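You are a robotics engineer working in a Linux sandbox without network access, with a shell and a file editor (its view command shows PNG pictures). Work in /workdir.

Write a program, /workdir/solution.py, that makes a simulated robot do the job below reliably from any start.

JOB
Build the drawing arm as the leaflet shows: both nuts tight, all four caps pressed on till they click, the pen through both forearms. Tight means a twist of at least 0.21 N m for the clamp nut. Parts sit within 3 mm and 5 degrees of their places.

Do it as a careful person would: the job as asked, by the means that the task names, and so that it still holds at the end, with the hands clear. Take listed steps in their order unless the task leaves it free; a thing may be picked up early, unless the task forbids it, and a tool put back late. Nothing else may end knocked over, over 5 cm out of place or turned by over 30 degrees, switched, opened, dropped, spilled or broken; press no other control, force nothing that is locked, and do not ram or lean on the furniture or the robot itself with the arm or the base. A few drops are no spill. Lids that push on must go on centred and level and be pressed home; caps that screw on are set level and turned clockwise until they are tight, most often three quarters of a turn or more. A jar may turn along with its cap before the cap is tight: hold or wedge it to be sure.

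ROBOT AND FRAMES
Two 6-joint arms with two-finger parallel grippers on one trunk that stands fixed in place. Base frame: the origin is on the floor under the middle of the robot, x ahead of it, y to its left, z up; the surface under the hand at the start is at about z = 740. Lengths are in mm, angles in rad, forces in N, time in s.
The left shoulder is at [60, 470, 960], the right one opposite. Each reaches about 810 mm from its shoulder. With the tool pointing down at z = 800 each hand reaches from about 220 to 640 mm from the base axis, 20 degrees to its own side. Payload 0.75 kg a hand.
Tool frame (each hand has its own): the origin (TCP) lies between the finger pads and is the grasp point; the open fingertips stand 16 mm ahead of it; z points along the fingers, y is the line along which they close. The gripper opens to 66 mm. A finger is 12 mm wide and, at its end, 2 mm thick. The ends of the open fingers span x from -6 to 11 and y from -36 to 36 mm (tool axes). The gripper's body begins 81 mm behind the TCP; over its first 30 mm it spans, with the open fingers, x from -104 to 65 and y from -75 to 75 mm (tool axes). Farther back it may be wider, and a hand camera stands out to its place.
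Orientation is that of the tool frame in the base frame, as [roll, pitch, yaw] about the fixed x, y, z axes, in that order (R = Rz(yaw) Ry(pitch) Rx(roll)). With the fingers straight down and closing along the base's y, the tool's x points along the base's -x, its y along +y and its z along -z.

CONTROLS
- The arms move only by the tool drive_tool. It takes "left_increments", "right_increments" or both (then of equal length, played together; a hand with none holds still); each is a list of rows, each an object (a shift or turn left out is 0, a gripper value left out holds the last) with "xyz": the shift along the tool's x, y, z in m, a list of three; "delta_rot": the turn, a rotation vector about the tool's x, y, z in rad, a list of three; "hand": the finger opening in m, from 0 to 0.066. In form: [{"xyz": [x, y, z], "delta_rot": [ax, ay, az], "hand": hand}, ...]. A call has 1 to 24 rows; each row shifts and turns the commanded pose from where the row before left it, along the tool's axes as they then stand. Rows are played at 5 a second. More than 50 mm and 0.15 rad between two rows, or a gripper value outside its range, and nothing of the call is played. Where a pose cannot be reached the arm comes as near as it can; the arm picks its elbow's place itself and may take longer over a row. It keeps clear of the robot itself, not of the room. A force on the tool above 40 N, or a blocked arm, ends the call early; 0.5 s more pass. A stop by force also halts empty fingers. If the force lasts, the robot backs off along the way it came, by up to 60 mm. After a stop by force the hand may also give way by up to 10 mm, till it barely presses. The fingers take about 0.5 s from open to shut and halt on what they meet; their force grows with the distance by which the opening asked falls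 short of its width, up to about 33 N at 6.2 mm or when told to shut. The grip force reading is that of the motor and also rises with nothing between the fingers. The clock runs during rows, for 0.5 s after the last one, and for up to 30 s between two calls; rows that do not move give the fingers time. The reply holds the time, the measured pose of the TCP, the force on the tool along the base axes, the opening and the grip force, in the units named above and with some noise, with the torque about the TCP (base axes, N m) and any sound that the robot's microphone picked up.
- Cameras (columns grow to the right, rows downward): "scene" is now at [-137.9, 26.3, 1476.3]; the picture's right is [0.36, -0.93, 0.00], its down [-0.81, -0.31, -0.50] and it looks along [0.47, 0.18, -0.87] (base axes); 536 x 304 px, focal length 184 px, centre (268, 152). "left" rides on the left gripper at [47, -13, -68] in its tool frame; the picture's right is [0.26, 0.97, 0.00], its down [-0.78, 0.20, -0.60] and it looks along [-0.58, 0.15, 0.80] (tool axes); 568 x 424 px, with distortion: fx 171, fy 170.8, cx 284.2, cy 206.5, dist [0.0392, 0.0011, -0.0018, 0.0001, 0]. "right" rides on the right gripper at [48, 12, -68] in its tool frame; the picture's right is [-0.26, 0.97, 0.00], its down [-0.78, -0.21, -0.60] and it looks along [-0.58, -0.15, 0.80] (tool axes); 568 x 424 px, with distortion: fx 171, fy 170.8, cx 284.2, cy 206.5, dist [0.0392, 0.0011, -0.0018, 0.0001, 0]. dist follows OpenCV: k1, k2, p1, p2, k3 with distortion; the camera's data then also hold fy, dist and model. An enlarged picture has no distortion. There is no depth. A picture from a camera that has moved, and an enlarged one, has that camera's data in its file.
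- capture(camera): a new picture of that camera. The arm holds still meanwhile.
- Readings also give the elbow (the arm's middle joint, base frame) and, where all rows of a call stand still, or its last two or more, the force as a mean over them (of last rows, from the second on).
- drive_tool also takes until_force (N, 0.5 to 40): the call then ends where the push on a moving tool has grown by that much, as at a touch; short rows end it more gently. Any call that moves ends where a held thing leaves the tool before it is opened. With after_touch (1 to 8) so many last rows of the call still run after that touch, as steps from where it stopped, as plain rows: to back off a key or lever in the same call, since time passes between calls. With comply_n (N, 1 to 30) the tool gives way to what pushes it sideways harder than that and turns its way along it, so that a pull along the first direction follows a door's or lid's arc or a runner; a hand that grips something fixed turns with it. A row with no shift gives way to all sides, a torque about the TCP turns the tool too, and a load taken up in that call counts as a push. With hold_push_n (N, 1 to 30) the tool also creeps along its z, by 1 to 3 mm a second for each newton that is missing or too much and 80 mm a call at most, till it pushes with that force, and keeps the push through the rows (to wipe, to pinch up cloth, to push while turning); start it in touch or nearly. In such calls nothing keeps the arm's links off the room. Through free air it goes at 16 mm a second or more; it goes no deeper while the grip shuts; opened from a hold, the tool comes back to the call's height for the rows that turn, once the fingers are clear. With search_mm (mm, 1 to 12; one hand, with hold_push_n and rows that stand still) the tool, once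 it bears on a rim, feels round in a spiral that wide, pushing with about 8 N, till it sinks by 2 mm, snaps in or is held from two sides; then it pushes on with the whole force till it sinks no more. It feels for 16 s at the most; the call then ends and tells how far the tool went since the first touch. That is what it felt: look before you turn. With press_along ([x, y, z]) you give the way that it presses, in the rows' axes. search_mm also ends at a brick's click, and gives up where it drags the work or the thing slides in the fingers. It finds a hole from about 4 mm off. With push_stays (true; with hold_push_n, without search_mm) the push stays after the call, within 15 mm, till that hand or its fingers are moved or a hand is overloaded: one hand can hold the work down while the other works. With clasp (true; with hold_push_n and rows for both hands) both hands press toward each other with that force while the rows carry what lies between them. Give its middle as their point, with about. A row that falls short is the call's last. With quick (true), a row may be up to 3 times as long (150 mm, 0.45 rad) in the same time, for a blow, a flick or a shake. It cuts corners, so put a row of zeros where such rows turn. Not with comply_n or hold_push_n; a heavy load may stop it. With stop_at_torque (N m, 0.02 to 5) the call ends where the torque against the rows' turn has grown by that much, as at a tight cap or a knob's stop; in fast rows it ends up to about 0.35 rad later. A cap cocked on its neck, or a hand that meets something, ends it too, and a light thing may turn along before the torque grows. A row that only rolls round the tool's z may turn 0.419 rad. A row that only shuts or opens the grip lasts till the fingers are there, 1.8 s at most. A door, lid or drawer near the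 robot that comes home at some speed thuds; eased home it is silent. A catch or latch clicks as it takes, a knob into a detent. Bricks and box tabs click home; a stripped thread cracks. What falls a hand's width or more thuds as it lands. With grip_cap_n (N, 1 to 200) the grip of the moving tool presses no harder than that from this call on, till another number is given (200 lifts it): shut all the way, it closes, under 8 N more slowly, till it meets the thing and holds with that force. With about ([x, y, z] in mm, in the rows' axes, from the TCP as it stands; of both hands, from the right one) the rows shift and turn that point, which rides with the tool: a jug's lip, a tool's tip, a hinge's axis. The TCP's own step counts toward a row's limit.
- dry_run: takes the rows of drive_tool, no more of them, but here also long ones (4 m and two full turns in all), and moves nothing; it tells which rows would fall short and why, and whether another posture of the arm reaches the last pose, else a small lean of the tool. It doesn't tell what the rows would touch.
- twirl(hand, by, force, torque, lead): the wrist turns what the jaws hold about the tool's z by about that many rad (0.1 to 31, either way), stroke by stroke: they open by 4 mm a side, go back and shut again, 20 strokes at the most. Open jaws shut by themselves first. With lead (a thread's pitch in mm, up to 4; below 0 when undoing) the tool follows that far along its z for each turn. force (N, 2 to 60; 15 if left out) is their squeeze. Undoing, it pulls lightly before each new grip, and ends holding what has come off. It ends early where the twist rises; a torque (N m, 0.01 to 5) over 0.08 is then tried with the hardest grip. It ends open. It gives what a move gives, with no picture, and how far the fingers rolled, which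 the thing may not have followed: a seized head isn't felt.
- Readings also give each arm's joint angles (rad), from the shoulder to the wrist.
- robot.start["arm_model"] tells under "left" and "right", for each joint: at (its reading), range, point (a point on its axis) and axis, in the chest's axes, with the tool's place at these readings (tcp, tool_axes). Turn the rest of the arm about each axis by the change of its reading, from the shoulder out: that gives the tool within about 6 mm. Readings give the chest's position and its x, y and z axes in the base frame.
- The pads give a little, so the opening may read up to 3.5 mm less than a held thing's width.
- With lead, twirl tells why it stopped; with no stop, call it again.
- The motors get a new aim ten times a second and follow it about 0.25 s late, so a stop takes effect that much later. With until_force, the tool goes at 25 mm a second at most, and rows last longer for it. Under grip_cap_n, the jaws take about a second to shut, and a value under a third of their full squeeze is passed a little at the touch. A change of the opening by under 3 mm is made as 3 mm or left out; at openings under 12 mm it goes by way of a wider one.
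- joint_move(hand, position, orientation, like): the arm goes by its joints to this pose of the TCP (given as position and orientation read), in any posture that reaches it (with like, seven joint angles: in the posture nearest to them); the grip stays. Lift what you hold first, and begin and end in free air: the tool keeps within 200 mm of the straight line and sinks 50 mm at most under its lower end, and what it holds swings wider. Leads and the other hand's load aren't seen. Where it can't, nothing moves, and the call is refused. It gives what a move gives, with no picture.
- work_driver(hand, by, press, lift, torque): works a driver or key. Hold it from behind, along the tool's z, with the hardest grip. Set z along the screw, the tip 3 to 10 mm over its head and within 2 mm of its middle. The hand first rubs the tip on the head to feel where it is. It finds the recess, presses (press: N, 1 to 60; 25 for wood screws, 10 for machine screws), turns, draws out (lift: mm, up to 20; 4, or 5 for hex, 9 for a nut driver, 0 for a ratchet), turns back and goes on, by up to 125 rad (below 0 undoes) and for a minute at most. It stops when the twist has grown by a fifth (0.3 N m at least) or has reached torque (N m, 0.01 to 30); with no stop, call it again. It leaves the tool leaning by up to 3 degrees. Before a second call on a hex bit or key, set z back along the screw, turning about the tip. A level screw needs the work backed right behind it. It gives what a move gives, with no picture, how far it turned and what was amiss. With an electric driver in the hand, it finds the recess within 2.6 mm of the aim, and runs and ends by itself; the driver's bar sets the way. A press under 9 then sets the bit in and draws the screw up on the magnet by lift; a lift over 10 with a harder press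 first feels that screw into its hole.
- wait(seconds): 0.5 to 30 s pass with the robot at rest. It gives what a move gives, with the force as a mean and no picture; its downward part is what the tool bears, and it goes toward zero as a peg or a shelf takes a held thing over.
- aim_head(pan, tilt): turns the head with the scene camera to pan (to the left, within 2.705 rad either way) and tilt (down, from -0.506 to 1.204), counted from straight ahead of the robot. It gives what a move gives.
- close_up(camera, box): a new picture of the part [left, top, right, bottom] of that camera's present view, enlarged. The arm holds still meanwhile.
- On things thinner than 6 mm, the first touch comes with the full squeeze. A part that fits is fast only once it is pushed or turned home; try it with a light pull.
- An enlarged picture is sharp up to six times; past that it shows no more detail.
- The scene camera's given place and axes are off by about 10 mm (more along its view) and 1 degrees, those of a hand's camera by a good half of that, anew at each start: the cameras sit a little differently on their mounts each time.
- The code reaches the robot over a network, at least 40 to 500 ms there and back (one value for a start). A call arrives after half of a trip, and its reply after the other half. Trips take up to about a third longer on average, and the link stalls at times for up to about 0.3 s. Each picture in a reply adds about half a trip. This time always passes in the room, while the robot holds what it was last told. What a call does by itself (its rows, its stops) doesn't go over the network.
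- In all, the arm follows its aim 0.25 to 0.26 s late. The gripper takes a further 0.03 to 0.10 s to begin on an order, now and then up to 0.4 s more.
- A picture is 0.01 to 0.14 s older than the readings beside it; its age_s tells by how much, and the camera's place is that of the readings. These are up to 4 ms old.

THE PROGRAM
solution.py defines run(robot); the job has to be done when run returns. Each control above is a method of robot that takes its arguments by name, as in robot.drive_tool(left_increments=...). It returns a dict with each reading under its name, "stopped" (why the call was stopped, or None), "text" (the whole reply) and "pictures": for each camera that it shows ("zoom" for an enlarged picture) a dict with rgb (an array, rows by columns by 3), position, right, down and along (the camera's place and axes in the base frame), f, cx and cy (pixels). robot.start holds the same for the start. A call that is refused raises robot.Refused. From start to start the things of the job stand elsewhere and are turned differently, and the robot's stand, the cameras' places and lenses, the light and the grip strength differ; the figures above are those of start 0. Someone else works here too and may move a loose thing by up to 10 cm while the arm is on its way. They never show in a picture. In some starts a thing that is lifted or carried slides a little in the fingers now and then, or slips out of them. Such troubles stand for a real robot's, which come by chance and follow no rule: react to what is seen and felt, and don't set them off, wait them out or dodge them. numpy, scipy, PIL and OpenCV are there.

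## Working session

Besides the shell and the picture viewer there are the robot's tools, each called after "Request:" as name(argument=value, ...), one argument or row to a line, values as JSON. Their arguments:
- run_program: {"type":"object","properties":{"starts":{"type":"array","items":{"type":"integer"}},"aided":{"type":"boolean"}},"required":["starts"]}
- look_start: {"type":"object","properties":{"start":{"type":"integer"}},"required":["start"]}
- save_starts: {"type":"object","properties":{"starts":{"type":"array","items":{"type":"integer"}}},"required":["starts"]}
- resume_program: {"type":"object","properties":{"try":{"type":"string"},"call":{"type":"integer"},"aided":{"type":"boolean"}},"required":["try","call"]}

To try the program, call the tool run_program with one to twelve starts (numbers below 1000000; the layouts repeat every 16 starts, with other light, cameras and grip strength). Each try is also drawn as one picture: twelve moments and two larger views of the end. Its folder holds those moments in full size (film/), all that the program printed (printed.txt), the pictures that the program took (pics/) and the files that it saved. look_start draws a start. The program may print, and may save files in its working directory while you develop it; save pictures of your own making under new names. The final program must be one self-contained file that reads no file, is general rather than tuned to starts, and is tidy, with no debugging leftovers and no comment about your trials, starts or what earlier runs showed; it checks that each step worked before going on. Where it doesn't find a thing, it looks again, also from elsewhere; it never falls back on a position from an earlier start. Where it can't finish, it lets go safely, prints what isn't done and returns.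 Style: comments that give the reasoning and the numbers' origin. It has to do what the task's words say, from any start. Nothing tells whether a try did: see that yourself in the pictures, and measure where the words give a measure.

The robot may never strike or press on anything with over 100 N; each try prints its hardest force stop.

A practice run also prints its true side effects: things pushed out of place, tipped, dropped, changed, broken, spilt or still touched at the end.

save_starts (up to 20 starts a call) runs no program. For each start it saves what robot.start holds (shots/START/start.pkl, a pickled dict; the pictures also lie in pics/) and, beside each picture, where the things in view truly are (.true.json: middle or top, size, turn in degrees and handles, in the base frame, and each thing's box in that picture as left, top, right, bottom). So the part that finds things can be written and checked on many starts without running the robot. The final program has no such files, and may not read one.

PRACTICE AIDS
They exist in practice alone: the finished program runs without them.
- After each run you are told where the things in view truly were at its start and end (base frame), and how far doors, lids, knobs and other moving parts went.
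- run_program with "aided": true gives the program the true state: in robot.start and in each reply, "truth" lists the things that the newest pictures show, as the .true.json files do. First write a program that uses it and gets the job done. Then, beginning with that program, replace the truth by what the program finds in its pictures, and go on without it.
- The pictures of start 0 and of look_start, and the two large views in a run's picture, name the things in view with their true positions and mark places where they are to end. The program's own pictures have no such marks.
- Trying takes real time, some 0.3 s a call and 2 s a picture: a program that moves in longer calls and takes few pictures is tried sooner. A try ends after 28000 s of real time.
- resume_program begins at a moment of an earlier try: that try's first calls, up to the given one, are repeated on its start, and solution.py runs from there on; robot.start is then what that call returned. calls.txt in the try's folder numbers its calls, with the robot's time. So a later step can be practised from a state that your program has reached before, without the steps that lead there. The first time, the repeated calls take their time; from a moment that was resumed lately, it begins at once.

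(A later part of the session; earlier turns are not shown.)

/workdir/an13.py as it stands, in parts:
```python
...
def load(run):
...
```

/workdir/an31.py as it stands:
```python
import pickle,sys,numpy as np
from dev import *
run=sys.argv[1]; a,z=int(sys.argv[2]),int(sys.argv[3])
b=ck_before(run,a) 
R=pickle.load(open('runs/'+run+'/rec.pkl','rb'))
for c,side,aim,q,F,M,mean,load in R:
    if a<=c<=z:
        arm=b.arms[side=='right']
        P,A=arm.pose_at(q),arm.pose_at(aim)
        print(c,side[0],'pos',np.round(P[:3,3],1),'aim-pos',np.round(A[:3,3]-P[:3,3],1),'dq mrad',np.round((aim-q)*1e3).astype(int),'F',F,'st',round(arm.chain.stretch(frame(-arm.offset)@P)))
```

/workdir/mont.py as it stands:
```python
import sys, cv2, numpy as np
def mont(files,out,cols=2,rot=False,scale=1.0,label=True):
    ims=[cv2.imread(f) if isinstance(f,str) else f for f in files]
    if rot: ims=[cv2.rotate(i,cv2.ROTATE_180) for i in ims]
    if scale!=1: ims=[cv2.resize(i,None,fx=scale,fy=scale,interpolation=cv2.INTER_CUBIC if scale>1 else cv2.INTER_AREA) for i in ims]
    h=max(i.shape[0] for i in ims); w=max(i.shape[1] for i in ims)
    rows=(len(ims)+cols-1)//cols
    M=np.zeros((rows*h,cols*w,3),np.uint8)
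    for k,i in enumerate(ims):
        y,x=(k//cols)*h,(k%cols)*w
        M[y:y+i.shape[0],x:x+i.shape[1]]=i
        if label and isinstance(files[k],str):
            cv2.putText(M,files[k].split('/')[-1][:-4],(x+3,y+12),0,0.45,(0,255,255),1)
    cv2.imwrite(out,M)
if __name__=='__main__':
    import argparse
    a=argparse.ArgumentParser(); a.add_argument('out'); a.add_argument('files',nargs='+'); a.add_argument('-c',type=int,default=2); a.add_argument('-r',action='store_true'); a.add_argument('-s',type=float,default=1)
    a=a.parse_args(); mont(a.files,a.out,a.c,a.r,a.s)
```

```bash
cd /workdir && awk '/TASK fit the left shaft/{f=1} f' runs/025_start12/log.txt | grep -v -E "settled|^[0-9]+ room" | cut -c1-125 | head -110
```

```text
806 TASK fit the left shaft cap
809 inspect shaft cap 0.96 [-1.3 0.5 0.5 0.0 0.1 4.0]
815 grip 17.00 miss [2.3 -0.7 -0.2 0.1 -0.2 -0.0] [0.5 -0.2 -0.1 -0.1 -0.1 0.0]
816 move left True 0.06 lean 5.00 [0.0 0.0 6.5] 34 34
819 load shaft cap 0.91 [1.3 0.7 -0.9 -0.0 -0.1 -0.3] 0.91
819 seat-base 0.92 [1.0 1.1 -0.1 -0.1 0.1 0.2]
819 seat-carrier 0.89 [0.4 -1.0 0.1 -0.6 -0.6 -1.3]
822 hover [0.0 0.1 -0.0]
823 peck 0 [0.1 0.3 -0.1] radial -0.15 aimed [-0.3 0.4] [-3.4 2.0 5.1]
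824 peck 1 [0.3 -0.4 -2.3] radial 0.49 aimed [-0.2 0.1] [0.6 -1.7 3.3]
825 sunk [0.6 -0.4 1.8] -1.50 [1.6 -1.7 6.3]
826 press 1 [429.6 60.3 831.2] [-4.0 3.2 10.5] 0
827 press 2 [429.2 60.1 830.4] [2.9 -4.7 15.3] 1
831 after 0.95 [-0.0 -0.1 0.8] [0.5 -0.0] snap
831 CHECKPOINT fit the left shaft cap t 1966 cpu 167
831 TASK fit the right shaft cap
833 inspect shaft cap 0.92 [0.2 0.4 0.3 0.1 0.1 1.9]
838 grip 16.80 miss [1.2 -0.2 0.7 -0.0 0.1 0.1] [0.5 -0.2 0.1 -0.0 -0.1 -0.0]
839 move left True 0.42 lean 20.00 [0.0 0.0 6.5] 34 34
845 load shaft cap 0.95 [1.3 0.7 -0.2 0.0 -0.0 0.1] 0.95
845 seat-base 0.89 [0.3 0.2 -0.3 -0.0 0.1 0.0]
845 seat-carrier 0.94 [-0.5 0.2 -0.1 0.4 0.1 0.3]
847 hover [-0.6 -0.1 0.1]
848 peck 0 [0.4 -0.2 -5.2] radial 0.35 aimed [-0.3 0.4] [1.7 -3.8 5.6]
849 sunk [1.2 -0.8 2.9] -1.50 [-0.1 -1.8 11.8]
850 press 1 [438.3 2.6 832.8] [-1.9 1.7 14.2] 0
851 press 2 [438.2 2.7 831.9] [1.7 -3.4 17.3] 1
855 after 0.92 [0.2 -0.2 1.6] [0.5 0.2] snap snap
855 CHECKPOINT fit the right shaft cap t 2023 cpu 170
855 TASK fit the right ring
859 inspect ring 1.00 [-0.0 0.8 0.7 -0.1 -0.4 -3.1]
864 grip 16.60 miss [1.6 -0.7 -0.2 -0.2 0.1 0.0] [0.1 -0.1 -0.2 0.0 0.0 0.0]
865 move right True 0.72 lean 5.73 [0.0 0.0 5.5] 34 34
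869 load ring 0.89 [-0.4 0.0 0.4 0.0 -0.1 0.1] 0.89
869 seat-base 0.94 [0.3 -0.3 -0.5 -0.0 -0.2 -0.1]
869 seat-carrier 0.80 [-0.7 -0.4 0.5 -0.1 0.3 0.6]
873 hover [-0.0 -0.1 -0.3]
874 peck 0 [-0.6 0.3 -3.1] radial -0.14 aimed [-0.3 -0.4] [-0.4 -0.1 5.0]
875 sunk [-0.9 -1.0 20.7] 16.91 [-2.6 -4.7 8.0]
876 sunk [-0.7 -1.2 18.8] 12.71 [-2.2 -5.1 10.5]
877 sunk [-0.1 -0.4 16.3] 10.83 [-1.2 -1.2 8.8]
878 sunk [-0.3 -0.4 15.2] 8.26 [-3.0 -5.3 10.1]
879 sunk [-0.2 -0.4 14.8] 7.16 [-3.6 -5.6 11.7]
880 wiggled [-0.1 -0.0 12.3] [-0.1 -2.3 15.0]
881 sunk [-0.2 -0.3 11.8] 4.33 [-1.4 -3.9 17.3]
882 wiggled [0.1 -0.1 11.7] [-2.4 -3.6 15.8]
883 load ring 0.80 [-0.3 0.2 -1.8 0.0 -13.0 0.1] 0.57
885 peck 1 [-1.6 0.3 -5.0] radial -0.83 aimed [-0.3 -0.4] [1.3 2.0 3.5]
886 sunk [-1.8 -1.0 18.5] 15.00 [-0.9 -2.4 8.5]
887 sunk [-1.6 -1.1 17.4] 10.52 [-5.1 -6.8 11.6]
888 sunk [-1.8 -1.3 16.6] 9.42 [-3.5 -4.5 13.0]
889 wiggled [-1.1 -2.1 12.5] [-0.9 -3.7 14.6]
890 sunk [-1.0 -2.0 11.8] 4.49 [-3.9 -5.8 17.7]
891 wiggled [-1.2 -1.5 11.5] [-2.6 -5.3 17.2]
892 sunk [-1.1 -1.5 11.3] 3.52 [-3.5 -5.2 17.3]
893 load ring 0.81 [-0.3 -0.1 0.1 0.0 -0.1 0.2] 0.81
897 load ring 0.91 [0.0 0.0 -0.1 0.0 -0.1 0.2] 0.91
897 seat-base 0.90 [-0.8 -2.7 0.0 -0.1 -0.2 -0.9]
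897 seat-carrier 0.95 [0.5 -0.0 0.8 -0.5 -1.3 -0.6]
900 hover [-0.2 0.2 0.2]
901 peck 0 [0.0 -0.5 -3.8] radial -0.37 aimed [-0.3 -0.4] [0.1 1.1 3.5]
902 sunk [0.1 -0.6 16.0] 16.21 [1.0 1.2 2.3]
903 sunk [0.5 -0.5 8.5] 8.02 [1.1 0.1 3.1]
904 sunk [0.5 -0.3 1.3] 0.45 [0.8 2.0 2.6]
905 sunk [0.5 -0.3 -2.9] -4.00 [0.0 0.6 3.3]
908 after 0.90 [1.2 -0.2 -0.5] [1.2 -0.3] snap snap pop
908 CHECKPOINT fit the right ring t 2136 cpu 176
908 TASK fit the footed forearm
911 inspect footed forearm 0.93 [-0.9 1.0 0.2 0.5 0.3 -0.0]
916 grip 12.80 miss [0.7 -0.0 0.8 0.2 -0.1 0.0] [-0.1 0.3 -0.9 0.0 -0.0 0.0]
917 move left True 0.42 lean 0.17 [22.0 0.0 6.0] 30 30
920 load footed forearm 0.48 [-1.3 -0.8 1.7 -0.0 0.0 -2.5] 0.48
920 seat-base 0.90 [-5.7 2.7 0.3 0.2 0.0 1.0]
920 seat-carrier 0.79 [-0.2 0.3 -0.1 -0.5 0.2 4.2]
922 TROUBLE fit the footed forearm: the left arm was stopped: stopped in row 7 (left hand): the held thing left the tool; the
937 TASK fit the footed forearm
940 inspect footed forearm 0.44 [-3.3 -1.1 -3.0 11.9 3.4 -22.2]
941 inspect footed forearm 0.61 [-79.8 -69.2 6.5 3.0 18.3 157.9]
941 TROUBLE fit the footed forearm: the footed forearm is not where it was
957 TASK fit the footed forearm
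960 inspect footed forearm 0.41 [-74.7 -34.0 37.1 -110.5 137.5 -18.6]
961 inspect footed forearm 0.49 [-84.3 -71.0 -2.5 -4.5 16.6 157.3]
961 TROUBLE fit the footed forearm: the footed forearm is not where it was
977 TASK fit the footed forearm
980 inspect footed forearm 0.37 [10.0 0.8 -1.9 -44.7 -66.7 -12.4]
981 inspect footed forearm 0.53 [-81.8 -68.1 6.4 -3.8 16.4 155.8]
981 TROUBLE fit the footed forearm: the footed forearm is not where it was
997 TASK fit the footed forearm
1000 inspect footed forearm 0.34 [-88.3 -31.1 -3.1 1.1 14.8 117.8]
1001 inspect footed forearm 0.53 [12.4 1.0 19.7 -96.8 -119.4 20.8]
1001 TROUBLE fit the footed forearm: the footed forearm is not where it was
```

```bash
cd /workdir && R=runs/025_start12; python3 mont.py /tmp/m.png $R/n0883_load.jpg $R/n0911_inspect.jpg $R/n0920_load.jpg $R/n0920_seat-base.jpg $R/n0941_inspect.jpg runs/025_start7/n1070_after.jpg -c 3 -s 0.8
```

```text
(no output)
```

View /tmp/m.png

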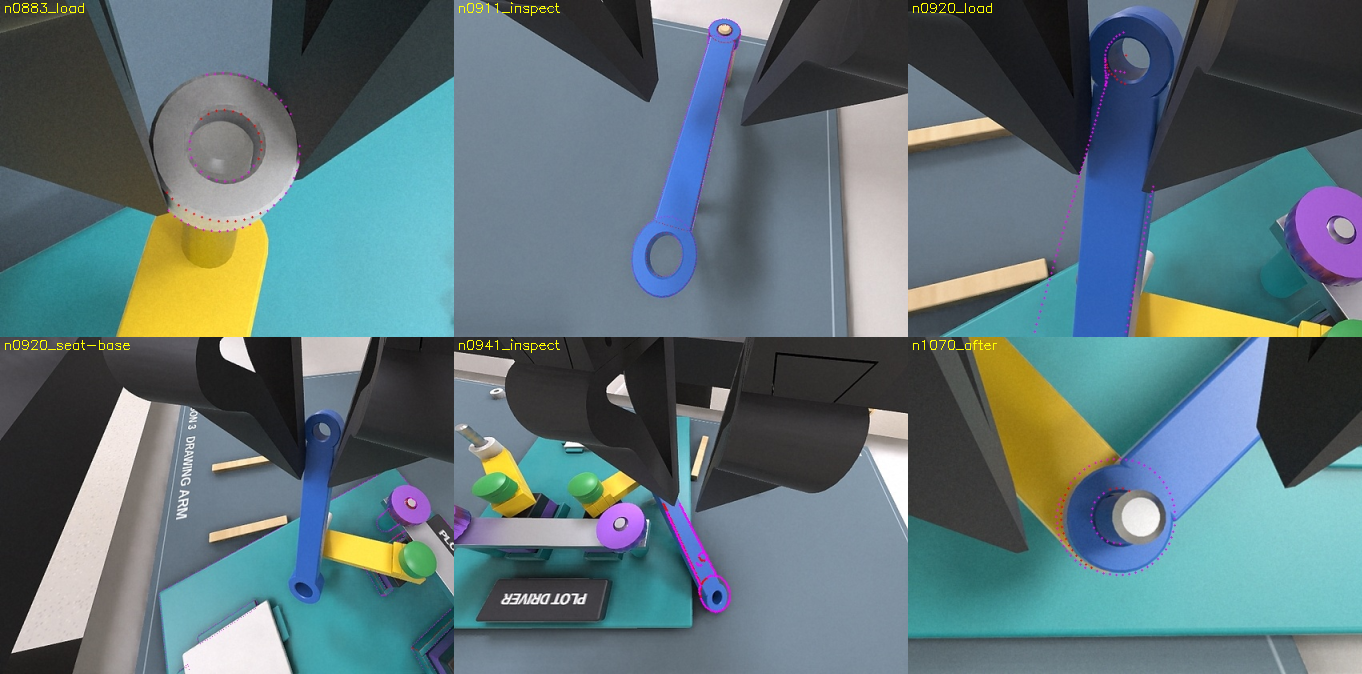

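```bash
cd /workdir && ls runs/025_start12 | grep -v -E "^n[0-9]|^ck_"; cat runs/025_start12/printed.txt | tail -5 | cut -c1-250; grep -l -i "pop" runs/*/log.txt runs/*/printed.txt 2>/dev/null; grep -h -i -B3 -A1 "pop" runs/021*/log.txt runs/02[234]*/log.txt runs/020*/log.txt 2>/dev/null | cut -c1-170 | head -40; python3 - <<'E'
import pickle
S=pickle.load(open('runs/025_start12/ck_908.pkl','rb'))
m=S['start']['arm_model']['left']; print(m['range']); print(S['reply']['text'][:900])
E
```

```text
calls.txt
film
film.png
log.txt
pics
printed.txt
rec.pkl
solution.py
941 TROUBLE fit the footed forearm: the footed forearm is not where it was
961 TROUBLE fit the footed forearm: the footed forearm is not where it was
981 TROUBLE fit the footed forearm: the footed forearm is not where it was
1001 TROUBLE fit the footed forearm: the footed forearm is not where it was
next: ['fit the footed forearm'] calls 1017 cpu 216 min 38 [('snap', 2), ('pop', 2), ('thud', 1)]
runs/025_start12/log.txt
runs/025_start7/log.txt
runs/025_start12/printed.txt
runs/025_start7/printed.txt
[[-3.05433, 3.05433], [-1.81514, 1.22173], [0.0, 0.0], [0.03491, 3.10669], [-3.05433, 3.05433], [-1.8326, 2.19911], [-3.05433, 3.05433]]
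5.97 times; it has an f, cx and cy of its own
```

```bash
cd /workdir && grep -l -i "pop" runs/*/printed.txt runs/*/*.pkl 2>/dev/null | head; python3 - <<'E'
import pickle,glob
seen=set()
for f in sorted(glob.glob('/workdir/runs/02*/ck_*.pkl')):
    try: S=pickle.load(open(f,'rb'))
    except Exception: continue
    h=str(S['reply'].get('heard'))
    if h not in seen: seen.add(h); print(f,h)
print([k for k in S['reply'] if not k.startswith(('left','right'))])
E
python3 mont.py /tmp/m.png runs/025_start12/n0869_seat-carrier.jpg runs/025_start12/n0897_seat-carrier.jpg runs/025_start12/n0897_seat-base.jpg runs/025_start12/n0908_after.jpg -c 2 -s 1
```

```text
runs/025_start12/printed.txt
runs/025_start7/printed.txt
runs/005_start12/log.pkl
runs/006_start12/log.pkl
runs/011_start12/log.pkl
runs/011_start28/log.pkl
runs/012_start0/log.pkl
runs/012_start13/log.pkl
runs/012_start3/log.pkl
runs/012_start4/log.pkl
/workdir/runs/020_start11/ck_130.pkl None
/workdir/runs/021_start11/ck_1256.pkl snap
/workdir/runs/021_start11/ck_1510.pkl pop
['stopped', 'text', 'clock', 'chest position', 'chest axes', 'head pan, tilt', 'arm_model', 'taken', '5.10 times; it has an f, cx and cy of its own', '2.94 times; it has an f, cx and cy of its own', '2.01 times; it has an f, cx and cy of its own', '1.79 times; it has an f, cx and cy of its own', '3.03 times; it has an f, cx and cy of its own', '2.57 times; it has an f, cx and cy of its own', '2.40 times; it has an f, cx and cy of its own', '1.71 times; it has an f, cx and cy of its own', '1.97 times; it has an f, cx and cy of its own', '2.49 times; it has an f, cx and cy of its own', '2.16 times; it has an f, cx and cy of its own', '2.41 times; it has an f, cx and cy of its own', '3.07 times; it has an f, cx and cy of its own', '2.65 times; it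 has an f, cx and cy of its own', '2.00 times; it has an f, cx and cy of its own', '2.09 times; it has an f, cx and cy of its own', '2.36 times; it has an f, cx and cy of its own', '2.02 times; it has an f, cx and cy of its own', '2.29 times; it has an f, cx and cy of its own', '1.89 times; it has an f, cx and cy of its own', '2.48 times; it has an f, cx and cy of its own', '5.01 times; it has an f, cx and cy of its own', '5.98 times; it has an f, cx and cy of its own', '5.71 times; it has an f, cx and cy of its own', '2.52 times; it has an f, cx and cy of its own', '3.19 times; it has an f, cx and cy of its own', '1.15 times; it has an f, cx and cy of its own', '1.68 times; it has an f, cx and cy of its own', '4.41 times; it has an f, cx and cy of its own', '1.40 times; it has an f, cx and cy of its own', '2.25 times; it has an f, cx and cy of its own', '1.43 times; it has an f, cx and cy of its own', '2.31 times; it has an f, cx and cy of its own', '3.37 times; it has an f, cx and cy of its own', '2.17 times; it has an f, cx and cy of its own', '1.34 times; it has an f, cx and cy of its own', '1.50 times; it has an f, cx and cy of its own', '1.33 times; it has an f, cx and cy of its own', '1.48 times; it has an f, cx and cy of its own', '1.49 times; it has an f, cx and cy of its own', '1.26 times; it has an f, cx and cy of its own', '1.65 times; it has an f, cx and cy of its own', '1.64 times; it has an f, cx and cy of its own', '1.36 times; it has an f, cx and cy of its own', '1.56 times; it has an f, cx and cy of its own', 'stops so far', 'stopped in row 2 (left hand)', '1.32 times; it has an f, cx and cy of its own', '2.13 times; it has an f, cx and cy of its own', '2.14 times; it has an f, cx and cy of its own', '1.74 times; it has an f, cx and cy of its own', '1.86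 times; it has an f, cx and cy of its own', '4.57 times; it has an f, cx and cy of its own', '4.03 times; it has an f, cx and cy of its own', '5.15 times; it has an f, cx and cy of its own', '1.77 times; it has an f, cx and cy of its own', '3.92 times; it has an f, cx and cy of its own', '4.18 times; it has an f, cx and cy of its own', '2.12 times; it has an f, cx and cy of its own', '4.35 times; it has an f, cx and cy of its own', '1.93 times; it has an f, cx and cy of its own', '3.69 times; it has an f, cx and cy of its own', '3.72 times; it has an f, cx and cy of its own', '1.92 times; it has an f, cx and cy of its own', '1.88 times; it has an f, cx and cy of its own', '3.75 times; it has an f, cx and cy of its own', '2.08 times; it has an f, cx and cy of its own', '4.22 times; it has an f, cx and cy of its own', '1.84 times; it has an f, cx and cy of its own', '3.71 times; it has an f, cx and cy of its own', 'stopped in row 4 (left hand)', '5.75 times; it has an f, cx and cy of its own', '5.97 times; it has an f, cx and cy of its own', '2.24 times; it has an f, cx and cy of its own', '5.43 times; it has an f, cx and cy of its own', '4.86 times; it has an f, cx and cy of its own', '2.74 times; it has an f, cx and cy of its own', '5.58 times; it has an f, cx and cy of its own', '2.28 times; it has an f, cx and cy of its own', '4.40 times; it has an f, cx and cy of its own', '4.49 times; it has an f, cx and cy of its own', '2.21 times; it has an f, cx and cy of its own', '2.18 times; it has an f, cx and cy of its own', '4.45 times; it has an f, cx and cy of its own', 'stopped in row 15 (right hand)', '2.43 times; it has an f, cx and cy of its own', '2.37 times; it has an f, cx and cy of its own', '5.00 times; it has an f, cx and cy of its own', '5.23 times; it has an f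, cx and cy of its own', 'stopped in row 7 (right hand)', '5.17 times; it has an f, cx and cy of its own', 'stopped in row 18 (right hand)', '2.27 times; it has an f, cx and cy of its own', '4.93 times; it has an f, cx and cy of its own', '2.04 times; it has an f, cx and cy of its own', '4.30 times; it has an f, cx and cy of its own', 'stopped in row 14 (left hand)', '4.25 times; it has an f, cx and cy of its own', '3.97 times; it has an f, cx and cy of its own', '2.20 times; it has an f, cx and cy of its own', '2.81 times; it has an f, cx and cy of its own', '5.99 times; it has an f, cx and cy of its own', '1.44 times; it has an f, cx and cy of its own', '6.00 times; it has an f, cx and cy of its own', '1.83 times; it has an f, cx and cy of its own', '3.74 times; it has an f, cx and cy of its own', '1.78 times; it has an f, cx and cy of its own', '3.54 times; it has an f, cx and cy of its own', 'heard', '5.95 times; it has an f, cx and cy of its own', '2.34 times; it has an f, cx and cy of its own', '5.30 times; it has an f, cx and cy of its own', '5.76 times; it has an f, cx and cy of its own']
```

View /tmp/m.png

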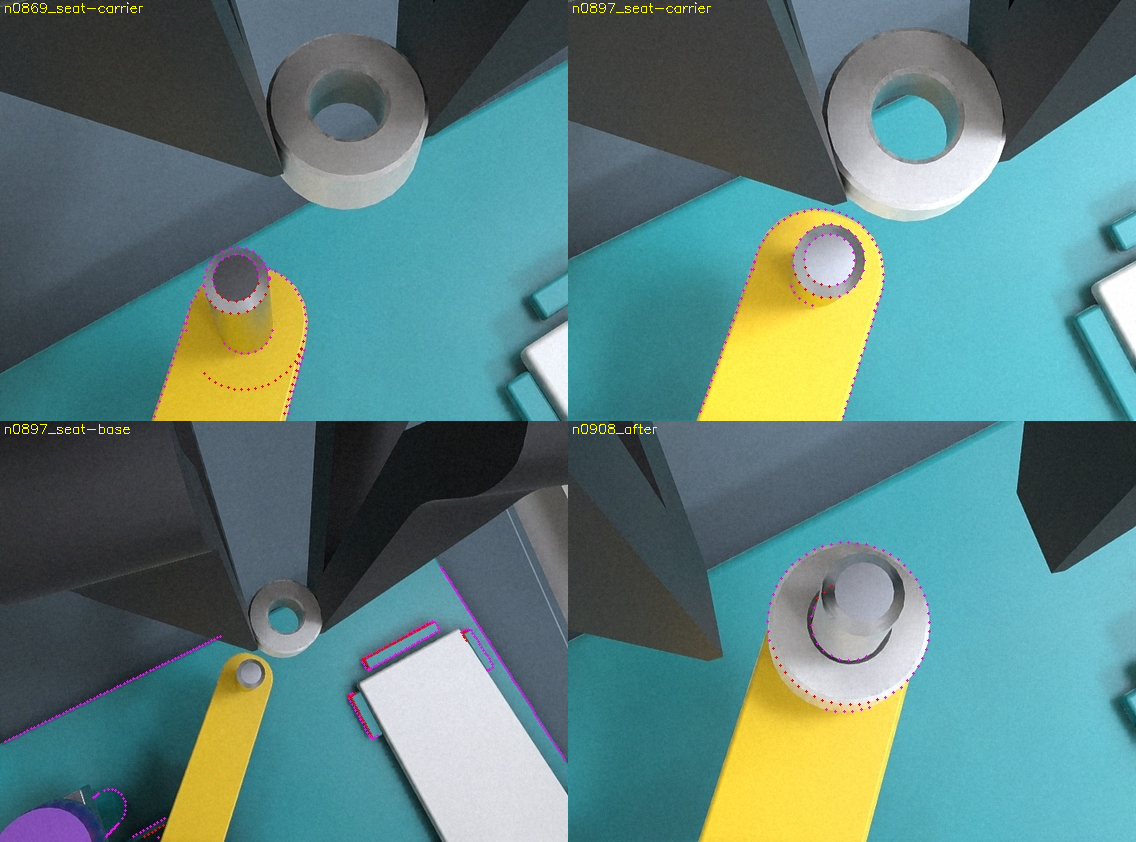

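```bash
cd /workdir && awk '/TASK fit the slate/{f=1} /TASK fit the clamp/{f=0} f' runs/025_start7/log.txt | grep -v -E "settled|^[0-9]+ room" | sed 's/radial.*aimed//' | cut -c1-100 | head -120
```

```text
157 TASK fit the slate
161 inspect slate 1.00 [-0.8 -2.3 0.2 -0.4 0.2 -0.4]
166 grip 54.80 miss [0.8 -0.2 0.7 -0.1 -0.0 0.1] [0.4 0.3 -0.1 -0.1 -0.1 -0.2]
167 move left True 0.26 lean 10.00 [0.0 0.0 5.5] 66 66
171 load slate 0.93 [-1.0 0.1 -0.1 -0.1 0.1 0.2] 0.93
171 seat-base 0.88 [0.5 1.0 0.3 -0.1 0.1 -0.0]
178 hover [-0.0 -0.2 -0.0]
179 peck 0 [1.7 -1.2 0.1]  [-0.3 0.4] [-0.7 1.3 7.0]
180 peck 1 [0.5 -1.6 -0.6]  [-0.8 0.7] [-0.7 -1.5 5.7]
181 peck 2 [0.8 -2.0 -0.2]  [-0.8 0.7] [0.0 -1.9 6.9]
182 peck 3 [1.3 -0.2 -0.3]  [-0.7 2.0] [-0.6 0.2 7.1]
183 peck 4 [-0.1 -0.1 -0.7]  [-1.9 1.5] [1.5 -1.8 10.3]
184 peck 5 [0.2 0.4 -0.7]  [-0.7 1.0] [-6.8 10.9 8.1]
185 peck 6 [-0.8 0.3 -1.0]  [-1.3 1.8] [-3.9 4.7 6.3]
186 peck 7 [-1.4 -1.4 -0.2]  [-1.3 0.2] [-5.1 7.4 9.1]
187 peck 8 [2.3 -1.0 -0.4]  [0.6 1.4] [-2.3 2.0 7.8]
188 peck 9 [-0.5 0.3 -0.8]  [-1.8 1.8] [-1.0 2.0 7.8]
191 load slate 0.94 [-0.1 -0.1 -0.4 0.3 -0.5 -0.0] 0.94
191 seat-base 0.88 [-3.1 1.1 -0.0 -0.0 0.0 0.0]
194 hover [0.1 0.2 0.3]
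195 peck 0 [1.0 -0.3 -0.4]  [-0.3 0.4] [-2.6 2.3 9.8]
196 peck 1 [-0.1 0.1 -0.6]  [-0.5 0.4] [-3.9 6.6 7.8]
197 peck 2 [1.0 -2.4 0.3]  [-0.3 -0.2] [-1.2 0.9 5.8]
198 peck 3 [0.4 0.3 -0.4]  [-0.3 1.2] [-2.4 3.0 7.7]
199 peck 4 [-0.9 0.2 -0.2]  [-1.3 0.5] [-2.9 4.3 8.3]
200 peck 5 [1.0 0.4 -0.3]  [0.3 -0.1] [-3.4 5.0 7.9]
201 peck 6 [-0.2 0.8 -0.4]  [-0.7 0.8] [-4.6 5.9 5.1]
202 peck 7 [1.0 -3.0 0.0]  [-0.8 -1.1] [-0.5 1.6 6.7]
203 peck 8 [1.3 -1.7 0.0]  [0.2 0.8] [-0.3 -1.3 6.5]
204 peck 9 [-0.9 1.1 -0.5]  [-1.8 1.4] [-2.4 4.6 5.8]
207 load slate 0.95 [0.1 0.1 -0.2 0.2 -0.3 0.1] 0.95
207 seat-base 0.89 [-3.3 0.8 0.1 0.0 0.0 0.1]
210 hover [0.1 -0.0 0.1]
211 peck 0 [0.8 -0.1 -0.3]  [-0.3 0.4] [-2.4 1.9 5.8]
212 peck 1 [1.7 0.1 -0.5]  [-0.4 0.3] [-1.3 0.8 7.3]
213 peck 2 [-0.3 0.0 -0.4]  [-0.9 -0.3] [-3.7 5.7 9.0]
214 peck 3 [1.6 -1.1 -0.2]  [-0.4 0.2] [0.4 -2.8 7.3]
215 peck 4 [-1.0 -1.2 -0.3]  [-1.8 0.1] [-4.0 6.6 7.7]
216 peck 5 [1.6 -1.6 -0.0]  [-0.2 -0.0] [-1.3 0.6 8.2]
217 peck 6 [0.3 0.1 -0.7]  [-1.4 1.5] [-2.4 2.0 7.5]
218 peck 7 [-1.3 -0.5 -0.1]  [-1.7 -0.1] [-2.7 3.7 7.7]
219 peck 8 [1.3 0.4 -0.6]  [0.2 0.9] [-4.1 5.0 8.1]
220 peck 9 [-0.5 0.1 -0.4]  [-1.9 0.8] [-1.6 3.5 8.8]
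220 TROUBLE fit the slate: the slate does not go on
239 let go at 0.04
248 TASK fit the slate
251 inspect slate 0.88 [-0.6 -1.0 -0.2 -0.2 0.0 0.2]
257 grip 55.00 miss [-0.6 1.0 -0.3 -0.1 -0.1 -0.1] [0.7 -0.3 0.1 -0.2 -0.0 -0.0]
258 move left True 0.23 lean -5.00 [0.0 0.0 5.5] 66 66
262 load slate 0.96 [-0.6 -0.1 -0.5 0.1 -0.0 -0.0] 0.96
262 seat-base 0.89 [0.6 0.9 0.9 0.1 -0.0 -0.2]
268 hover [-0.1 -0.1 -0.0]
269 peck 0 [-0.3 1.6 -1.6]  [-0.2 0.4] [1.4 -2.1 10.5]
270 peck 1 [0.6 1.5 -0.1]  [-0.0 -0.3] [0.5 -2.0 13.8]
271 peck 2 [-1.1 -0.5 -0.0]  [-0.1 -1.3] [-0.7 2.2 13.3]
272 peck 3 [1.6 -0.3 -0.2]  [0.7 -0.6] [1.3 -2.2 14.9]
273 peck 4 [-0.3 -0.5 -0.0]  [-0.7 -1.1] [2.5 -3.7 14.5]
274 peck 5 [-1.2 -0.1 -0.2]  [0.6 -1.4] [-4.4 4.7 11.3]
275 peck 6 [0.5 0.6 -0.3]  [0.4 -0.4] [-0.5 -0.8 10.5]
276 peck 7 [-1.0 -1.8 -0.3]  [0.0 -2.2] [-2.8 3.3 11.5]
277 peck 8 [-0.2 0.5 -0.3]  [1.8 -0.8] [-3.8 5.1 12.3]
278 peck 9 [-0.2 -1.2 -0.5]  [0.2 -0.9] [2.8 -4.7 15.3]
281 load slate 0.96 [-0.1 0.0 -0.6 -0.0 -0.4 0.3] 0.96
281 seat-base 0.90 [-4.4 0.9 -0.0 0.0 0.0 -0.0]
284 hover [0.1 0.0 -0.3]
285 peck 0 [-0.3 1.2 -1.5]  [-0.2 0.4] [1.6 -4.4 10.5]
286 peck 1 [-2.0 1.7 -1.2]  [-0.1 -0.2] [-2.3 2.7 7.8]
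287 peck 2 [0.2 -0.9 0.2]  [0.8 -1.3] [0.7 0.0 11.7]
288 peck 3 [0.6 0.4 0.1]  [1.1 -0.4] [0.8 -3.2 11.0]
289 peck 4 [-1.4 -0.5 -0.3]  [0.1 -1.2] [-3.6 4.0 7.9]
290 peck 5 [1.3 -0.8 -0.2]  [1.8 -1.5] [0.6 -2.5 11.1]
291 peck 6 [-0.8 0.8 -0.1]  [0.7 -0.2] [0.1 -1.7 11.7]
292 peck 7 [-1.4 -1.0 0.1]  [0.8 -2.1] [-3.0 2.1 10.8]
293 peck 8 [1.9 0.5 -0.3]  [2.7 -0.9] [1.5 -1.9 10.1]
294 peck 9 [-0.9 -0.5 -0.3]  [0.4 -1.1] [-0.7 -1.0 10.9]
297 load slate 0.96 [-0.0 0.1 -0.3 -0.1 -0.0 0.1] 0.96
297 seat-base 0.90 [-6.5 0.5 -0.0 0.0 0.0 0.2]
303 hover [-0.2 -0.2 -0.1]
304 peck 0 [-0.6 3.8 -1.7]  [-0.2 0.4] [-0.4 -0.4 10.8]
305 peck 1 [0.0 0.7 0.0]  [0.1 -1.0] [1.0 -1.7 12.9]
306 peck 2 [0.2 -1.0 -1.1]  [0.2 -1.8] [0.4 -3.7 14.2]
307 peck 3 [0.3 1.3 -0.5]  [0.5 -0.9] [1.7 -3.1 14.0]
308 peck 4 [-1.0 0.7 -0.6]  [-0.4 -1.9] [1.1 -0.9 11.9]
309 peck 5 [0.2 0.2 -0.4]  [1.1 -2.7] [-0.3 -0.3 12.3]
310 peck 6 [-1.0 0.7 -0.8]  [0.5 -1.7] [1.2 -2.6 12.4]
311 peck 7 [-0.2 -0.7 -0.7]  [0.6 -3.6] [0.7 -3.5 10.7]
312 peck 8 [1.8 0.7 -0.5]  [2.0 -2.5] [-2.5 1.4 12.2]
313 peck 9 [-1.6 1.0 -0.6]  [-0.2 -2.7] [0.9 -1.0 10.9]
313 TROUBLE fit the slate: the slate does not go on
332 let go at -1.20
341 TASK fit the slate
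344 inspect slate 0.96 [-0.9 -1.0 -0.0 -0.3 -0.2 0.0]
354 grip 54.80 miss [-8.1 4.2 -0.2 0.8 1.1 -0.1] [0.4 -0.0 -0.0 0.0 -0.0 0.0]
355 move left True 0.25 lean 0.00 [0.0 0.0 5.5] 66 66
359 load slate 0.96 [-0.2 0.0 -0.0 0.0 1.0 0.0] 0.96
359 seat-base 0.91 [0.2 -0.0 0.6 0.2 -0.1 -0.3]
368 hover [0.5 0.5 -0.3]
369 peck 0 [-1.9 3.9 -3.0]  [-0.2 0.4] [-1.1 -3.0 15.7]
370 sunk [-0.9 3.2 0.6] -4.00 [-2.0 -1.8 20.5]
372 TROUBLE fit the slate: the left arm was stopped: stopped in row 2 (left hand): the force on the 
382 TASK fit the slate
384 inspect slate 0.81 [2.2 -0.1 1.3 0.9 0.5 0.5]
389 grip 54.80 miss [0.8 1.0 -0.2 0.4 0.5 0.0] [0.0 1.1 0.0 0.1 -0.3 -0.2]
390 move right True 0.50 lean 20.00 [0.0 0.0 5.5] 66 66
393 load slate 0.93 [0.4 0.7 0.3 -0.1 0.4 0.2] 0.93
393 seat-base 0.92 [1.2 0.2 0.6 0.2 -0.1 -0.2]
395 hover [-0.1 0.3 0.0]
396 peck 0 [1.2 -0.2 -3.7]  [-0.2 -0.4] [-5.4 -6.5 3.8]
397 sunk [0.9 0.3 -0.2] -4.00 [-3.6 -6.6 6.7]
400 after 0.97 [0.7 0.3 0.3] [0.1 -0.0] []
400 CHECKPOINT fit the slate t 1008 cpu 81
```

```bash
cd /workdir && R=runs/025_start7; python3 mont.py /tmp/m.png $R/n0191_load.jpg $R/n0191_seat-base.jpg $R/n0393_load.jpg $R/n0400_after.jpg -c 2 -s 1.2; python3 an31.py 025_start7 192 204
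```

```text
192 l pos [332.1   1.9 791.5] aim-pos [ 4.9 -7.1 26.5] dq mrad [ -2 -46  -6   6   2 -11] F [7.0, -10.0, -3.9] st 511
193 l pos [332.2   3.  786. ] aim-pos [ 5.9 -4.3  7.1] dq mrad [ -5  -2 -20   1   3  -4] F [-4.2, 6.2, 2.2] st 509
194 l pos [333.7   3.7 784.6] aim-pos [ 5.  -4.3  8.3] dq mrad [ -3  -8 -13  -1  -2  -8] F [-6.1, 8.2, 1.8] st 510
195 l pos [333.9   3.9 782.7] aim-pos [ 3.1 -2.8  3. ] dq mrad [ -3   3 -16   2   7  -3] F [-2.6, 2.3, 9.8] st 508
196 l pos [332.9   4.2 782.6] aim-pos [ 3.9 -3.1  3.1] dq mrad [ -4   1 -13   3  -1  -7] F [-3.9, 6.6, 7.8] st 508
197 l pos [334.    1.8 783.5] aim-pos [ 3.  -1.3  2.3] dq mrad [-4  0 -8  3  2 -6] F [-1.2, 0.9, 5.8] st 510
198 l pos [333.4   4.4 782.8] aim-pos [ 3.6 -2.5  2.9] dq mrad [ -3   1 -13   1   1  -3] F [-2.4, 3.0, 7.7] st 508
199 l pos [332.1   4.3 783. ] aim-pos [ 3.9 -3.1  2.7] dq mrad [ -4   4 -16   3   2  -3] F [-2.9, 4.3, 8.3] st 507
200 l pos [334.    4.5 782.9] aim-pos [ 3.5 -3.8  2.9] dq mrad [ -3   5 -19   3   4  -5] F [-3.4, 5.0, 7.9] st 508
201 l pos [332.8   5.  782.7] aim-pos [ 3.9 -3.5  3. ] dq mrad [ -3   6 -22   0   8  -5] F [-4.6, 5.9, 5.1] st 506
202 l pos [333.9   1.2 783.2] aim-pos [ 2.6 -1.6  2.6] dq mrad [ -4   2 -13   4   8  -6] F [-0.5, 1.6, 6.7] st 509
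203 l pos [334.2   2.5 783.2] aim-pos [ 3.3 -1.   2.6] dq mrad [ -6   2 -14   4  10  -6] F [-0.3, -1.3, 6.5] st 508
204 l pos [332.    5.2 782.7] aim-pos [ 3.4 -3.1  3. ] dq mrad [ -4   3 -17   6   5  -5] F [-2.4, 4.6, 5.8] st 506
```

View /tmp/m.png

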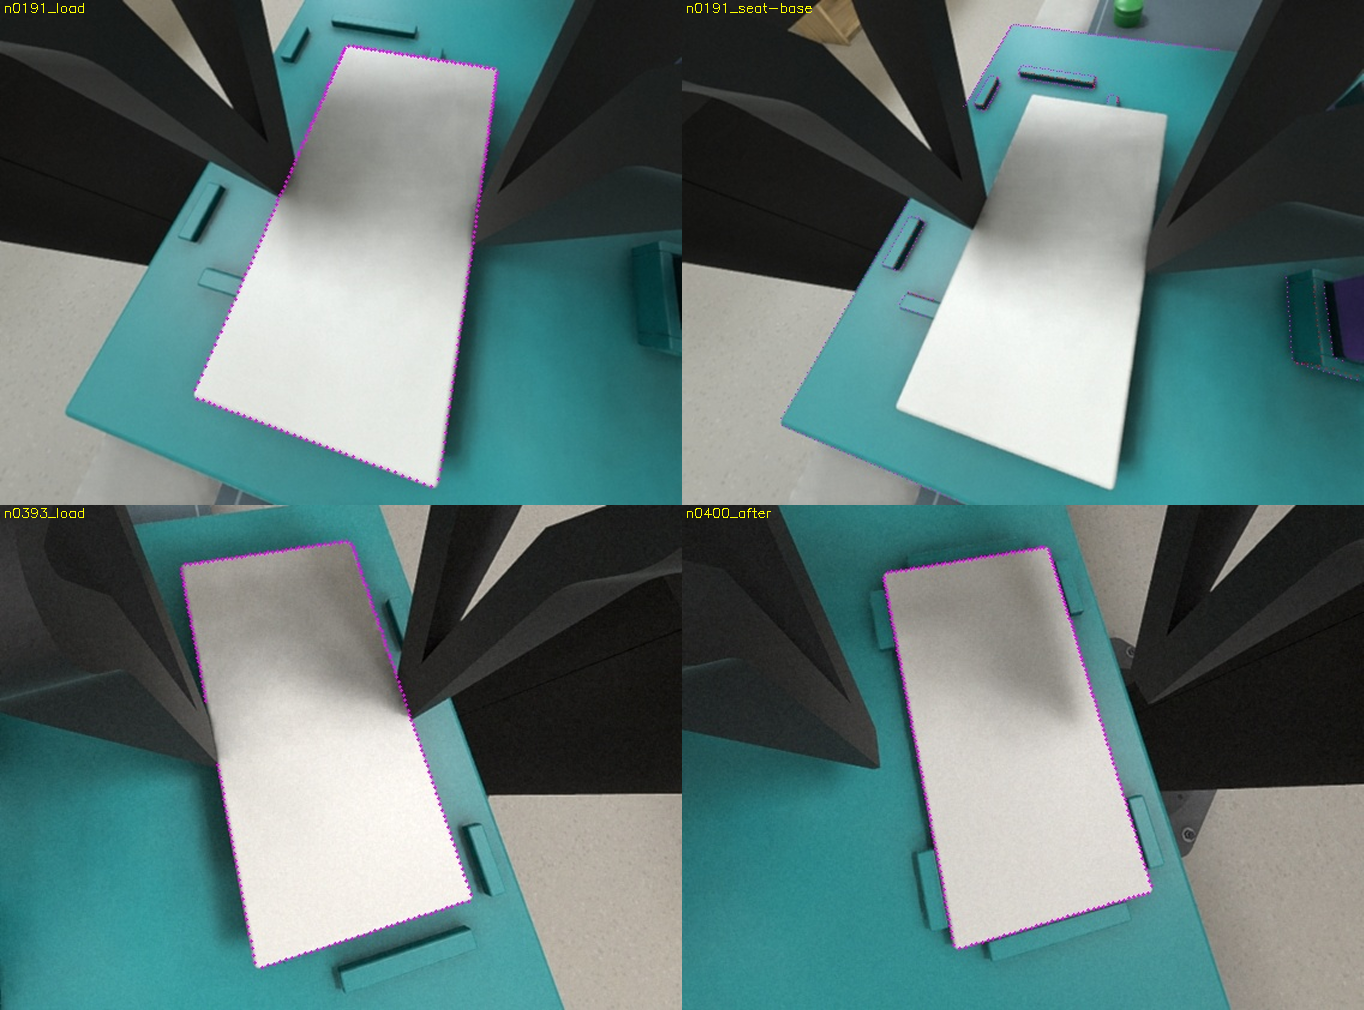

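```bash
cd /workdir && awk '/TASK fit the left servo/{f=1} /TASK fit the right servo/{f=0} f' runs/025_start12/log.txt | grep -v -E "settled|^[0-9]+ room|peck [1-8]" | sed 's/radial.*aimed//' | cut -c1-110 | head -60; echo; awk '/TASK fit the slate/{f=1} /TASK fit the clamp/{f=0} f' runs/025_start12/log.txt | grep -v -E "settled|^[0-9]+ room|peck [1-8]" | sed 's/radial.*aimed//' | cut -c1-130 | head -30
```

```text
132 TASK fit the left servo
137 inspect servo 0.87 [0.5 0.6 -0.4 0.3 0.3 0.1]
143 grip 18.90 miss [0.7 0.2 -0.1 0.2 0.2 0.3] [0.5 0.6 -0.3 0.1 -0.3 0.1]
144 move left True 0.50 lean 20.00 [0.0 0.0 20.0] 36 36
147 load servo 0.74 [1.3 0.4 -0.0 -0.0 -0.0 0.2] 0.74
147 seat-base 0.93 [0.3 1.0 0.4 0.0 -0.1 -0.1]
156 hover [0.2 0.3 0.2]
157 peck 0 [0.7 -0.1 0.6]  [-0.3 0.4] [0.9 -0.8 1.7]
166 peck 9 [-1.5 -1.7 0.2]  [-1.3 2.0] [3.5 -7.1 6.6]
169 load servo 0.74 [-0.0 0.1 -0.0 0.1 -0.1 -0.4] 0.74
169 seat-base 0.93 [-2.2 1.2 0.1 0.0 -0.0 0.4]
172 hover [0.2 0.4 -0.3]
173 peck 0 [1.2 -0.1 -1.7]  [-0.3 0.4] [1.4 -2.8 2.0]
182 peck 9 [-2.0 -0.8 0.1]  [-1.2 3.8] [0.4 -3.7 7.1]
185 load servo 0.72 [0.1 0.0 0.0 0.2 -0.1 -0.1] 0.72
185 seat-base 0.94 [-1.4 0.6 -0.1 -0.0 0.0 0.1]
194 hover [0.4 0.2 -0.1]
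195 peck 0 [1.6 0.3 -4.7]  [-0.3 0.4] [-0.6 -1.9 0.9]
196 sunk [4.3 0.5 4.1] -0.74 [-1.8 0.3 2.5]
197 sunk [4.6 0.6 1.0] -3.87 [-0.3 -1.1 2.5]
200 after 0.77 [3.5 0.6 -0.5] [0.2 -0.0] []
200 TROUBLE fit the left servo: the left servo is not in its place
216 TASK fit the left servo
219 inspect servo 0.77 [0.1 0.2 0.2 0.2 0.2 0.1]
231 grip 18.90 miss [2.6 -2.7 -0.6 -0.6 -0.4 0.2] [0.6 -0.0 0.4 -0.2 -0.0 -0.1]
232 move left True 0.79 lean 35.00 [0.0 0.0 20.0] 36 36
235 load servo 0.75 [1.4 0.6 -0.3 0.5 -0.2 0.3] 0.75
235 seat-base 0.95 [-0.3 3.3 0.5 -0.0 0.0 0.4]
244 hover [-0.1 0.0 0.1]
245 peck 0 [2.8 -2.9 0.9]  [-0.3 0.4] [-4.5 6.7 4.9]
254 peck 9 [-0.4 0.5 0.7]  [-3.4 3.3] [-6.1 8.0 6.8]
257 load servo 0.72 [-0.1 -0.0 0.2 -0.1 -0.0 0.1] 0.72
257 seat-base 0.16 [2.8 -3.9 0.2 -0.0 -0.0 0.5]
257 TROUBLE fit the left servo: the base is not where it was
267 let go at 11.25
282 TASK fit the left servo
285 inspect servo 0.82 [-0.6 0.1 0.8 0.3 -0.1 0.9]
296 grip 18.90 miss [-0.9 1.3 0.7 0.8 0.3 0.1] [0.2 0.4 -0.4 -0.1 0.2 -0.2]
297 move left True 0.28 lean 20.00 [0.0 0.0 20.0] 36 36
300 load servo 0.73 [0.1 0.4 0.0 0.0 -0.0 0.2] 0.73
300 seat-base 0.96 [0.5 0.3 0.2 0.0 -0.1 0.0]
309 hover [0.5 0.6 -0.2]
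310 peck 0 [-4.4 0.2 -6.6]  [-0.4 0.4] [-3.9 -2.7 3.1]
311 sunk [-3.5 -0.2 0.2] -2.61 [-9.0 2.2 8.8]
312 sunk [-3.3 -0.3 0.1] -4.00 [-8.1 0.3 12.0]
315 after 0.72 [-4.7 -0.1 0.3] [0.5 0.8] []
315 TROUBLE fit the left servo: the left servo is not in its place
331 TASK fit the left servo
334 inspect servo 0.66 [-0.5 -0.0 -0.1 -0.8 -0.2 -0.0]
334 CHECKPOINT fit the left servo t 800 cpu 112

359 TASK fit the slate
364 inspect slate 0.98 [-1.3 -0.5 0.9 -0.0 0.0 -0.2]
376 grip 54.80 miss [-0.4 1.1 -0.3 0.3 0.6 0.1] [0.8 -0.3 0.3 0.0 -0.2 -0.1]
377 move left True 0.30 lean -5.00 [0.0 0.0 5.5] 66 66
379 TROUBLE fit the slate: the left arm was stopped: stopped in row 17 (left hand): the held thing left the tool; the commanded po
394 TASK fit the slate
397 inspect slate 0.90 [-1.1 -0.3 1.4 -0.1 0.3 -0.0]
403 grip 54.80 miss [1.1 -0.1 1.2 -0.0 -0.1 -0.2] [0.5 -0.8 -0.1 -0.3 -0.0 0.0]
404 move left True 0.28 lean -5.00 [12.0 0.0 5.5] 66 66
407 load slate 0.98 [0.7 0.5 -0.9 0.0 -0.3 0.1] 0.98
407 seat-base 0.92 [0.4 1.3 0.7 0.0 0.1 -0.0]
410 hover [0.1 0.3 0.2]
411 peck 0 [-1.4 2.6 -0.3]  [-0.3 0.4] [1.8 -3.7 15.2]
415 sunk [0.1 2.0 1.3] -4.00 [1.6 -2.0 17.7]
418 after 0.99 [-0.3 1.8 1.6] [1.9 -0.4] []
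418 CHECKPOINT fit the slate t 980 cpu 120
```

```bash
cd /workdir && awk '/TASK fit the left upper/{f=1} f' runs/025_start0/log.txt | grep -v -E "^[0-9]+ room|peck [1-8]" | sed 's/radial.*aimed//' | cut -c1-130 | head -48; echo ; tail -32 runs/025_start2/log.txt | grep -v -E "settled|peck [1-8]"| cut -c1-130
```

```text
499 TASK fit the left upper arm
501 inspect upper arm 0.89 [-2.0 -3.8 -0.8 -0.7 0.2 -0.4]
506 settled 4 [-0.5 1.0 -0.9]
508 grip 17.00 miss [2.5 -1.2 0.7 -0.0 -0.3 -0.1] [1.6 -0.5 -0.1 -0.1 -0.6 -0.1]
509 move left True 0.63 lean -10.00 [18.0 0.0 5.5] 34 34
513 load upper arm 0.99 [0.8 -0.1 0.1 -0.3 0.2 0.4] 0.99
513 seat-base 0.88 [-0.2 1.7 0.2 -0.2 0.1 0.1]
513 seat-carrier 0.85 [0.4 -0.9 -0.7 0.3 -0.7 -0.3]
519 settled 5 [-0.7 0.1 0.9]
519 hover [-0.2 -0.0 0.1]
520 peck 0 [0.4 0.7 -1.6]  [-0.3 0.4] [2.1 -2.9 2.4]
523 sunk [-0.0 1.4 13.9] 10.21 [-6.0 5.3 3.6]
524 sunk [0.3 0.8 13.5] 5.93 [-2.7 1.4 10.7]
525 wiggled [0.5 0.6 6.8] [2.0 -3.2 9.3]
526 sunk [1.1 0.0 6.3] -1.16 [-1.2 -0.5 10.4]
527 wiggled [1.6 -0.3 4.4] [-0.3 1.4 10.7]
528 sunk [1.9 -0.3 4.3] -3.63 [-0.6 -0.1 12.1]
529 load upper arm 0.67 [1.4 0.2 -1.6 0.3 -24.8 -0.2] 0.44
535 sunk [0.9 0.8 13.0] 9.39 [0.1 -1.7 2.0]
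536 sunk [0.4 1.0 8.8] 4.96 [2.1 -1.8 2.6]
537 sunk [1.3 0.3 5.7] 0.77 [3.0 -4.4 4.9]
538 sunk [1.4 0.4 5.4] -2.29 [-1.5 2.1 5.4]
539 wiggled [2.0 -0.0 3.9] [3.9 -4.6 11.4]
540 sunk [2.1 -0.2 3.8] -4.00 [4.1 -3.8 12.8]
541 wiggled [2.2 -0.4 3.5] [5.3 -6.5 12.1]
542 load upper arm 0.69 [0.6 -0.1 -0.7 0.5 -5.0 0.7] 0.57
546 load upper arm 1.00 [-0.3 0.1 0.0 0.3 -0.2 -0.2] 1.00
546 seat-base 0.32 [14.7 -0.6 0.7 -0.1 -0.0 -1.4]
546 TROUBLE fit the left upper arm: the base is not where it was
556 let go at 94.12
565 TASK fit the left upper arm
567 inspect upper arm 0.88 [-1.8 -3.9 -0.1 -0.9 0.2 -0.5]
571 TROUBLE fit the left upper arm: something is under the left hand
580 TASK fit the left upper arm
582 inspect upper arm 0.93 [0.0 0.1 -0.4 -0.0 0.0 -0.0]
586 TROUBLE fit the left upper arm: something is under the left hand
595 TASK fit the left upper arm
597 inspect upper arm 0.80 [0.1 -0.2 0.4 -0.3 0.2 0.0]
601 TROUBLE fit the left upper arm: something is under the left hand
610 TASK fit the left upper arm
612 inspect upper arm 0.94 [-0.3 0.5 -0.4 0.3 -0.1 -0.0]
616 TROUBLE fit the left upper arm: something is under the left hand

582 hover [-0.2 -0.1 0.2]
583 peck 0 [-6.1 -9.1 -5.2] radial 2.07 aimed [-0.4 0.4] [-5.4 -2.0 4.1]
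584 sunk [-4.5 -10.5 8.2] 3.50 [3.0 -10.3 8.9]
587 after 0.35 [-0.4 -10.7 7.6] [2.0 -4.0] []
587 TROUBLE fit the left nut: the left nut is not in its place
600 TASK fit the left nut
602 search nut []
606 search nut [0.7]
611 inspect nut 0.24 [3.9 -9.1 0.2 -0.0 -0.1 -0.1]
612 inspect nut 0.71 [21.8 -84.6 13.9 54.2 -88.8 -88.8]
617 inspect nut 0.26 [11.8 -5.9 0.2 -0.0 -0.1 -1.7]
618 inspect nut 0.94 [-44.8 95.6 -0.0 -0.0 0.0 122.1]
623 inspect nut 0.11 [10.6 -5.7 -0.0 0.0 0.0 -0.7]
624 inspect nut 0.16 [14.4 -3.5 0.0 0.0 0.0 -7.8]
624 TROUBLE fit the left nut: the nut is not where it was
637 TASK fit the left nut
639 search nut []
643 search nut [0.7]
648 inspect nut 0.25 [3.5 -10.3 -0.3 0.1 -0.0 -1.7]
649 inspect nut 0.81 [-19.2 -107.1 0.0 -0.0 0.0 0.0]
654 inspect nut 0.38 [-8.9 1.5 -0.0 0.0 0.0 -1.1]
655 inspect nut 0.40 [-3.2 0.8 -0.1 -0.0 0.0 -10.5]
655 TROUBLE fit the left nut: the nut is not where it was
668 TASK fit the left nut
670 search nut []
674 search nut [0.7]
679 inspect nut 0.27 [4.1 -10.0 0.2 0.0 -0.1 -0.0]
680 inspect nut 0.87 [10.7 -85.4 -0.9 1.3 -4.1 -0.0]
685 inspect nut 0.32 [1.1 7.8 -0.2 0.0 0.1 -8.1]
686 inspect nut 0.44 [1.7 7.9 -0.2 -0.0 -0.0 -1.8]
686 TROUBLE fit the left nut: the nut is not where it was
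```

```bash
cd /workdir && python3 an31.py 025_start0 596 602; R=runs/025_start0; python3 mont.py /tmp/m.png $R/n0597_inspect.jpg $R/n0529_load.jpg runs/025_start2/n0587_after.jpg runs/025_start2/n0606_search.jpg runs/025_start2/n0618_inspect.jpg runs/025_start2/n0611_inspect.jpg -c 3 -s 0.8
```

```text
596 l pos [424.4 412.9 844.8] aim-pos [  5.5   1.6 -42.5] dq mrad [ 17 131 -21 -76 -63  73] F [2.0, -0.3, 3.7] st 371
598 l pos [420.2 410.3 835.8] aim-pos [  9.9   2.3 -40.7] dq mrad [  9 136 -37 -75 -56  66] F [-5.0, 1.6, 2.2] st 371
599 l pos [420.6 406.7 827.1] aim-pos [  8.7   2.1 -40.3] dq mrad [ 11 133 -35 -80 -56  77] F [-5.5, 1.3, 1.4] st 371
600 l pos [424.6 406.2 828.9] aim-pos [  7.7   2.5 -40.6] dq mrad [ 10 129 -28 -80 -61  75] F [-4.8, 1.5, 2.0] st 374
601 l pos [423.5 407.  828.1] aim-pos [  8.1   2.4 -40.3] dq mrad [ 10 129 -29 -78 -62  80] F [-6.8, 1.9, 2.1] st 374
602 l pos [423.9 407.1 827.4] aim-pos [  7.7   2.3 -39.5] dq mrad [ 10 125 -26 -77 -63  71] F [-6.5, 1.9, 2.6] st 374
```

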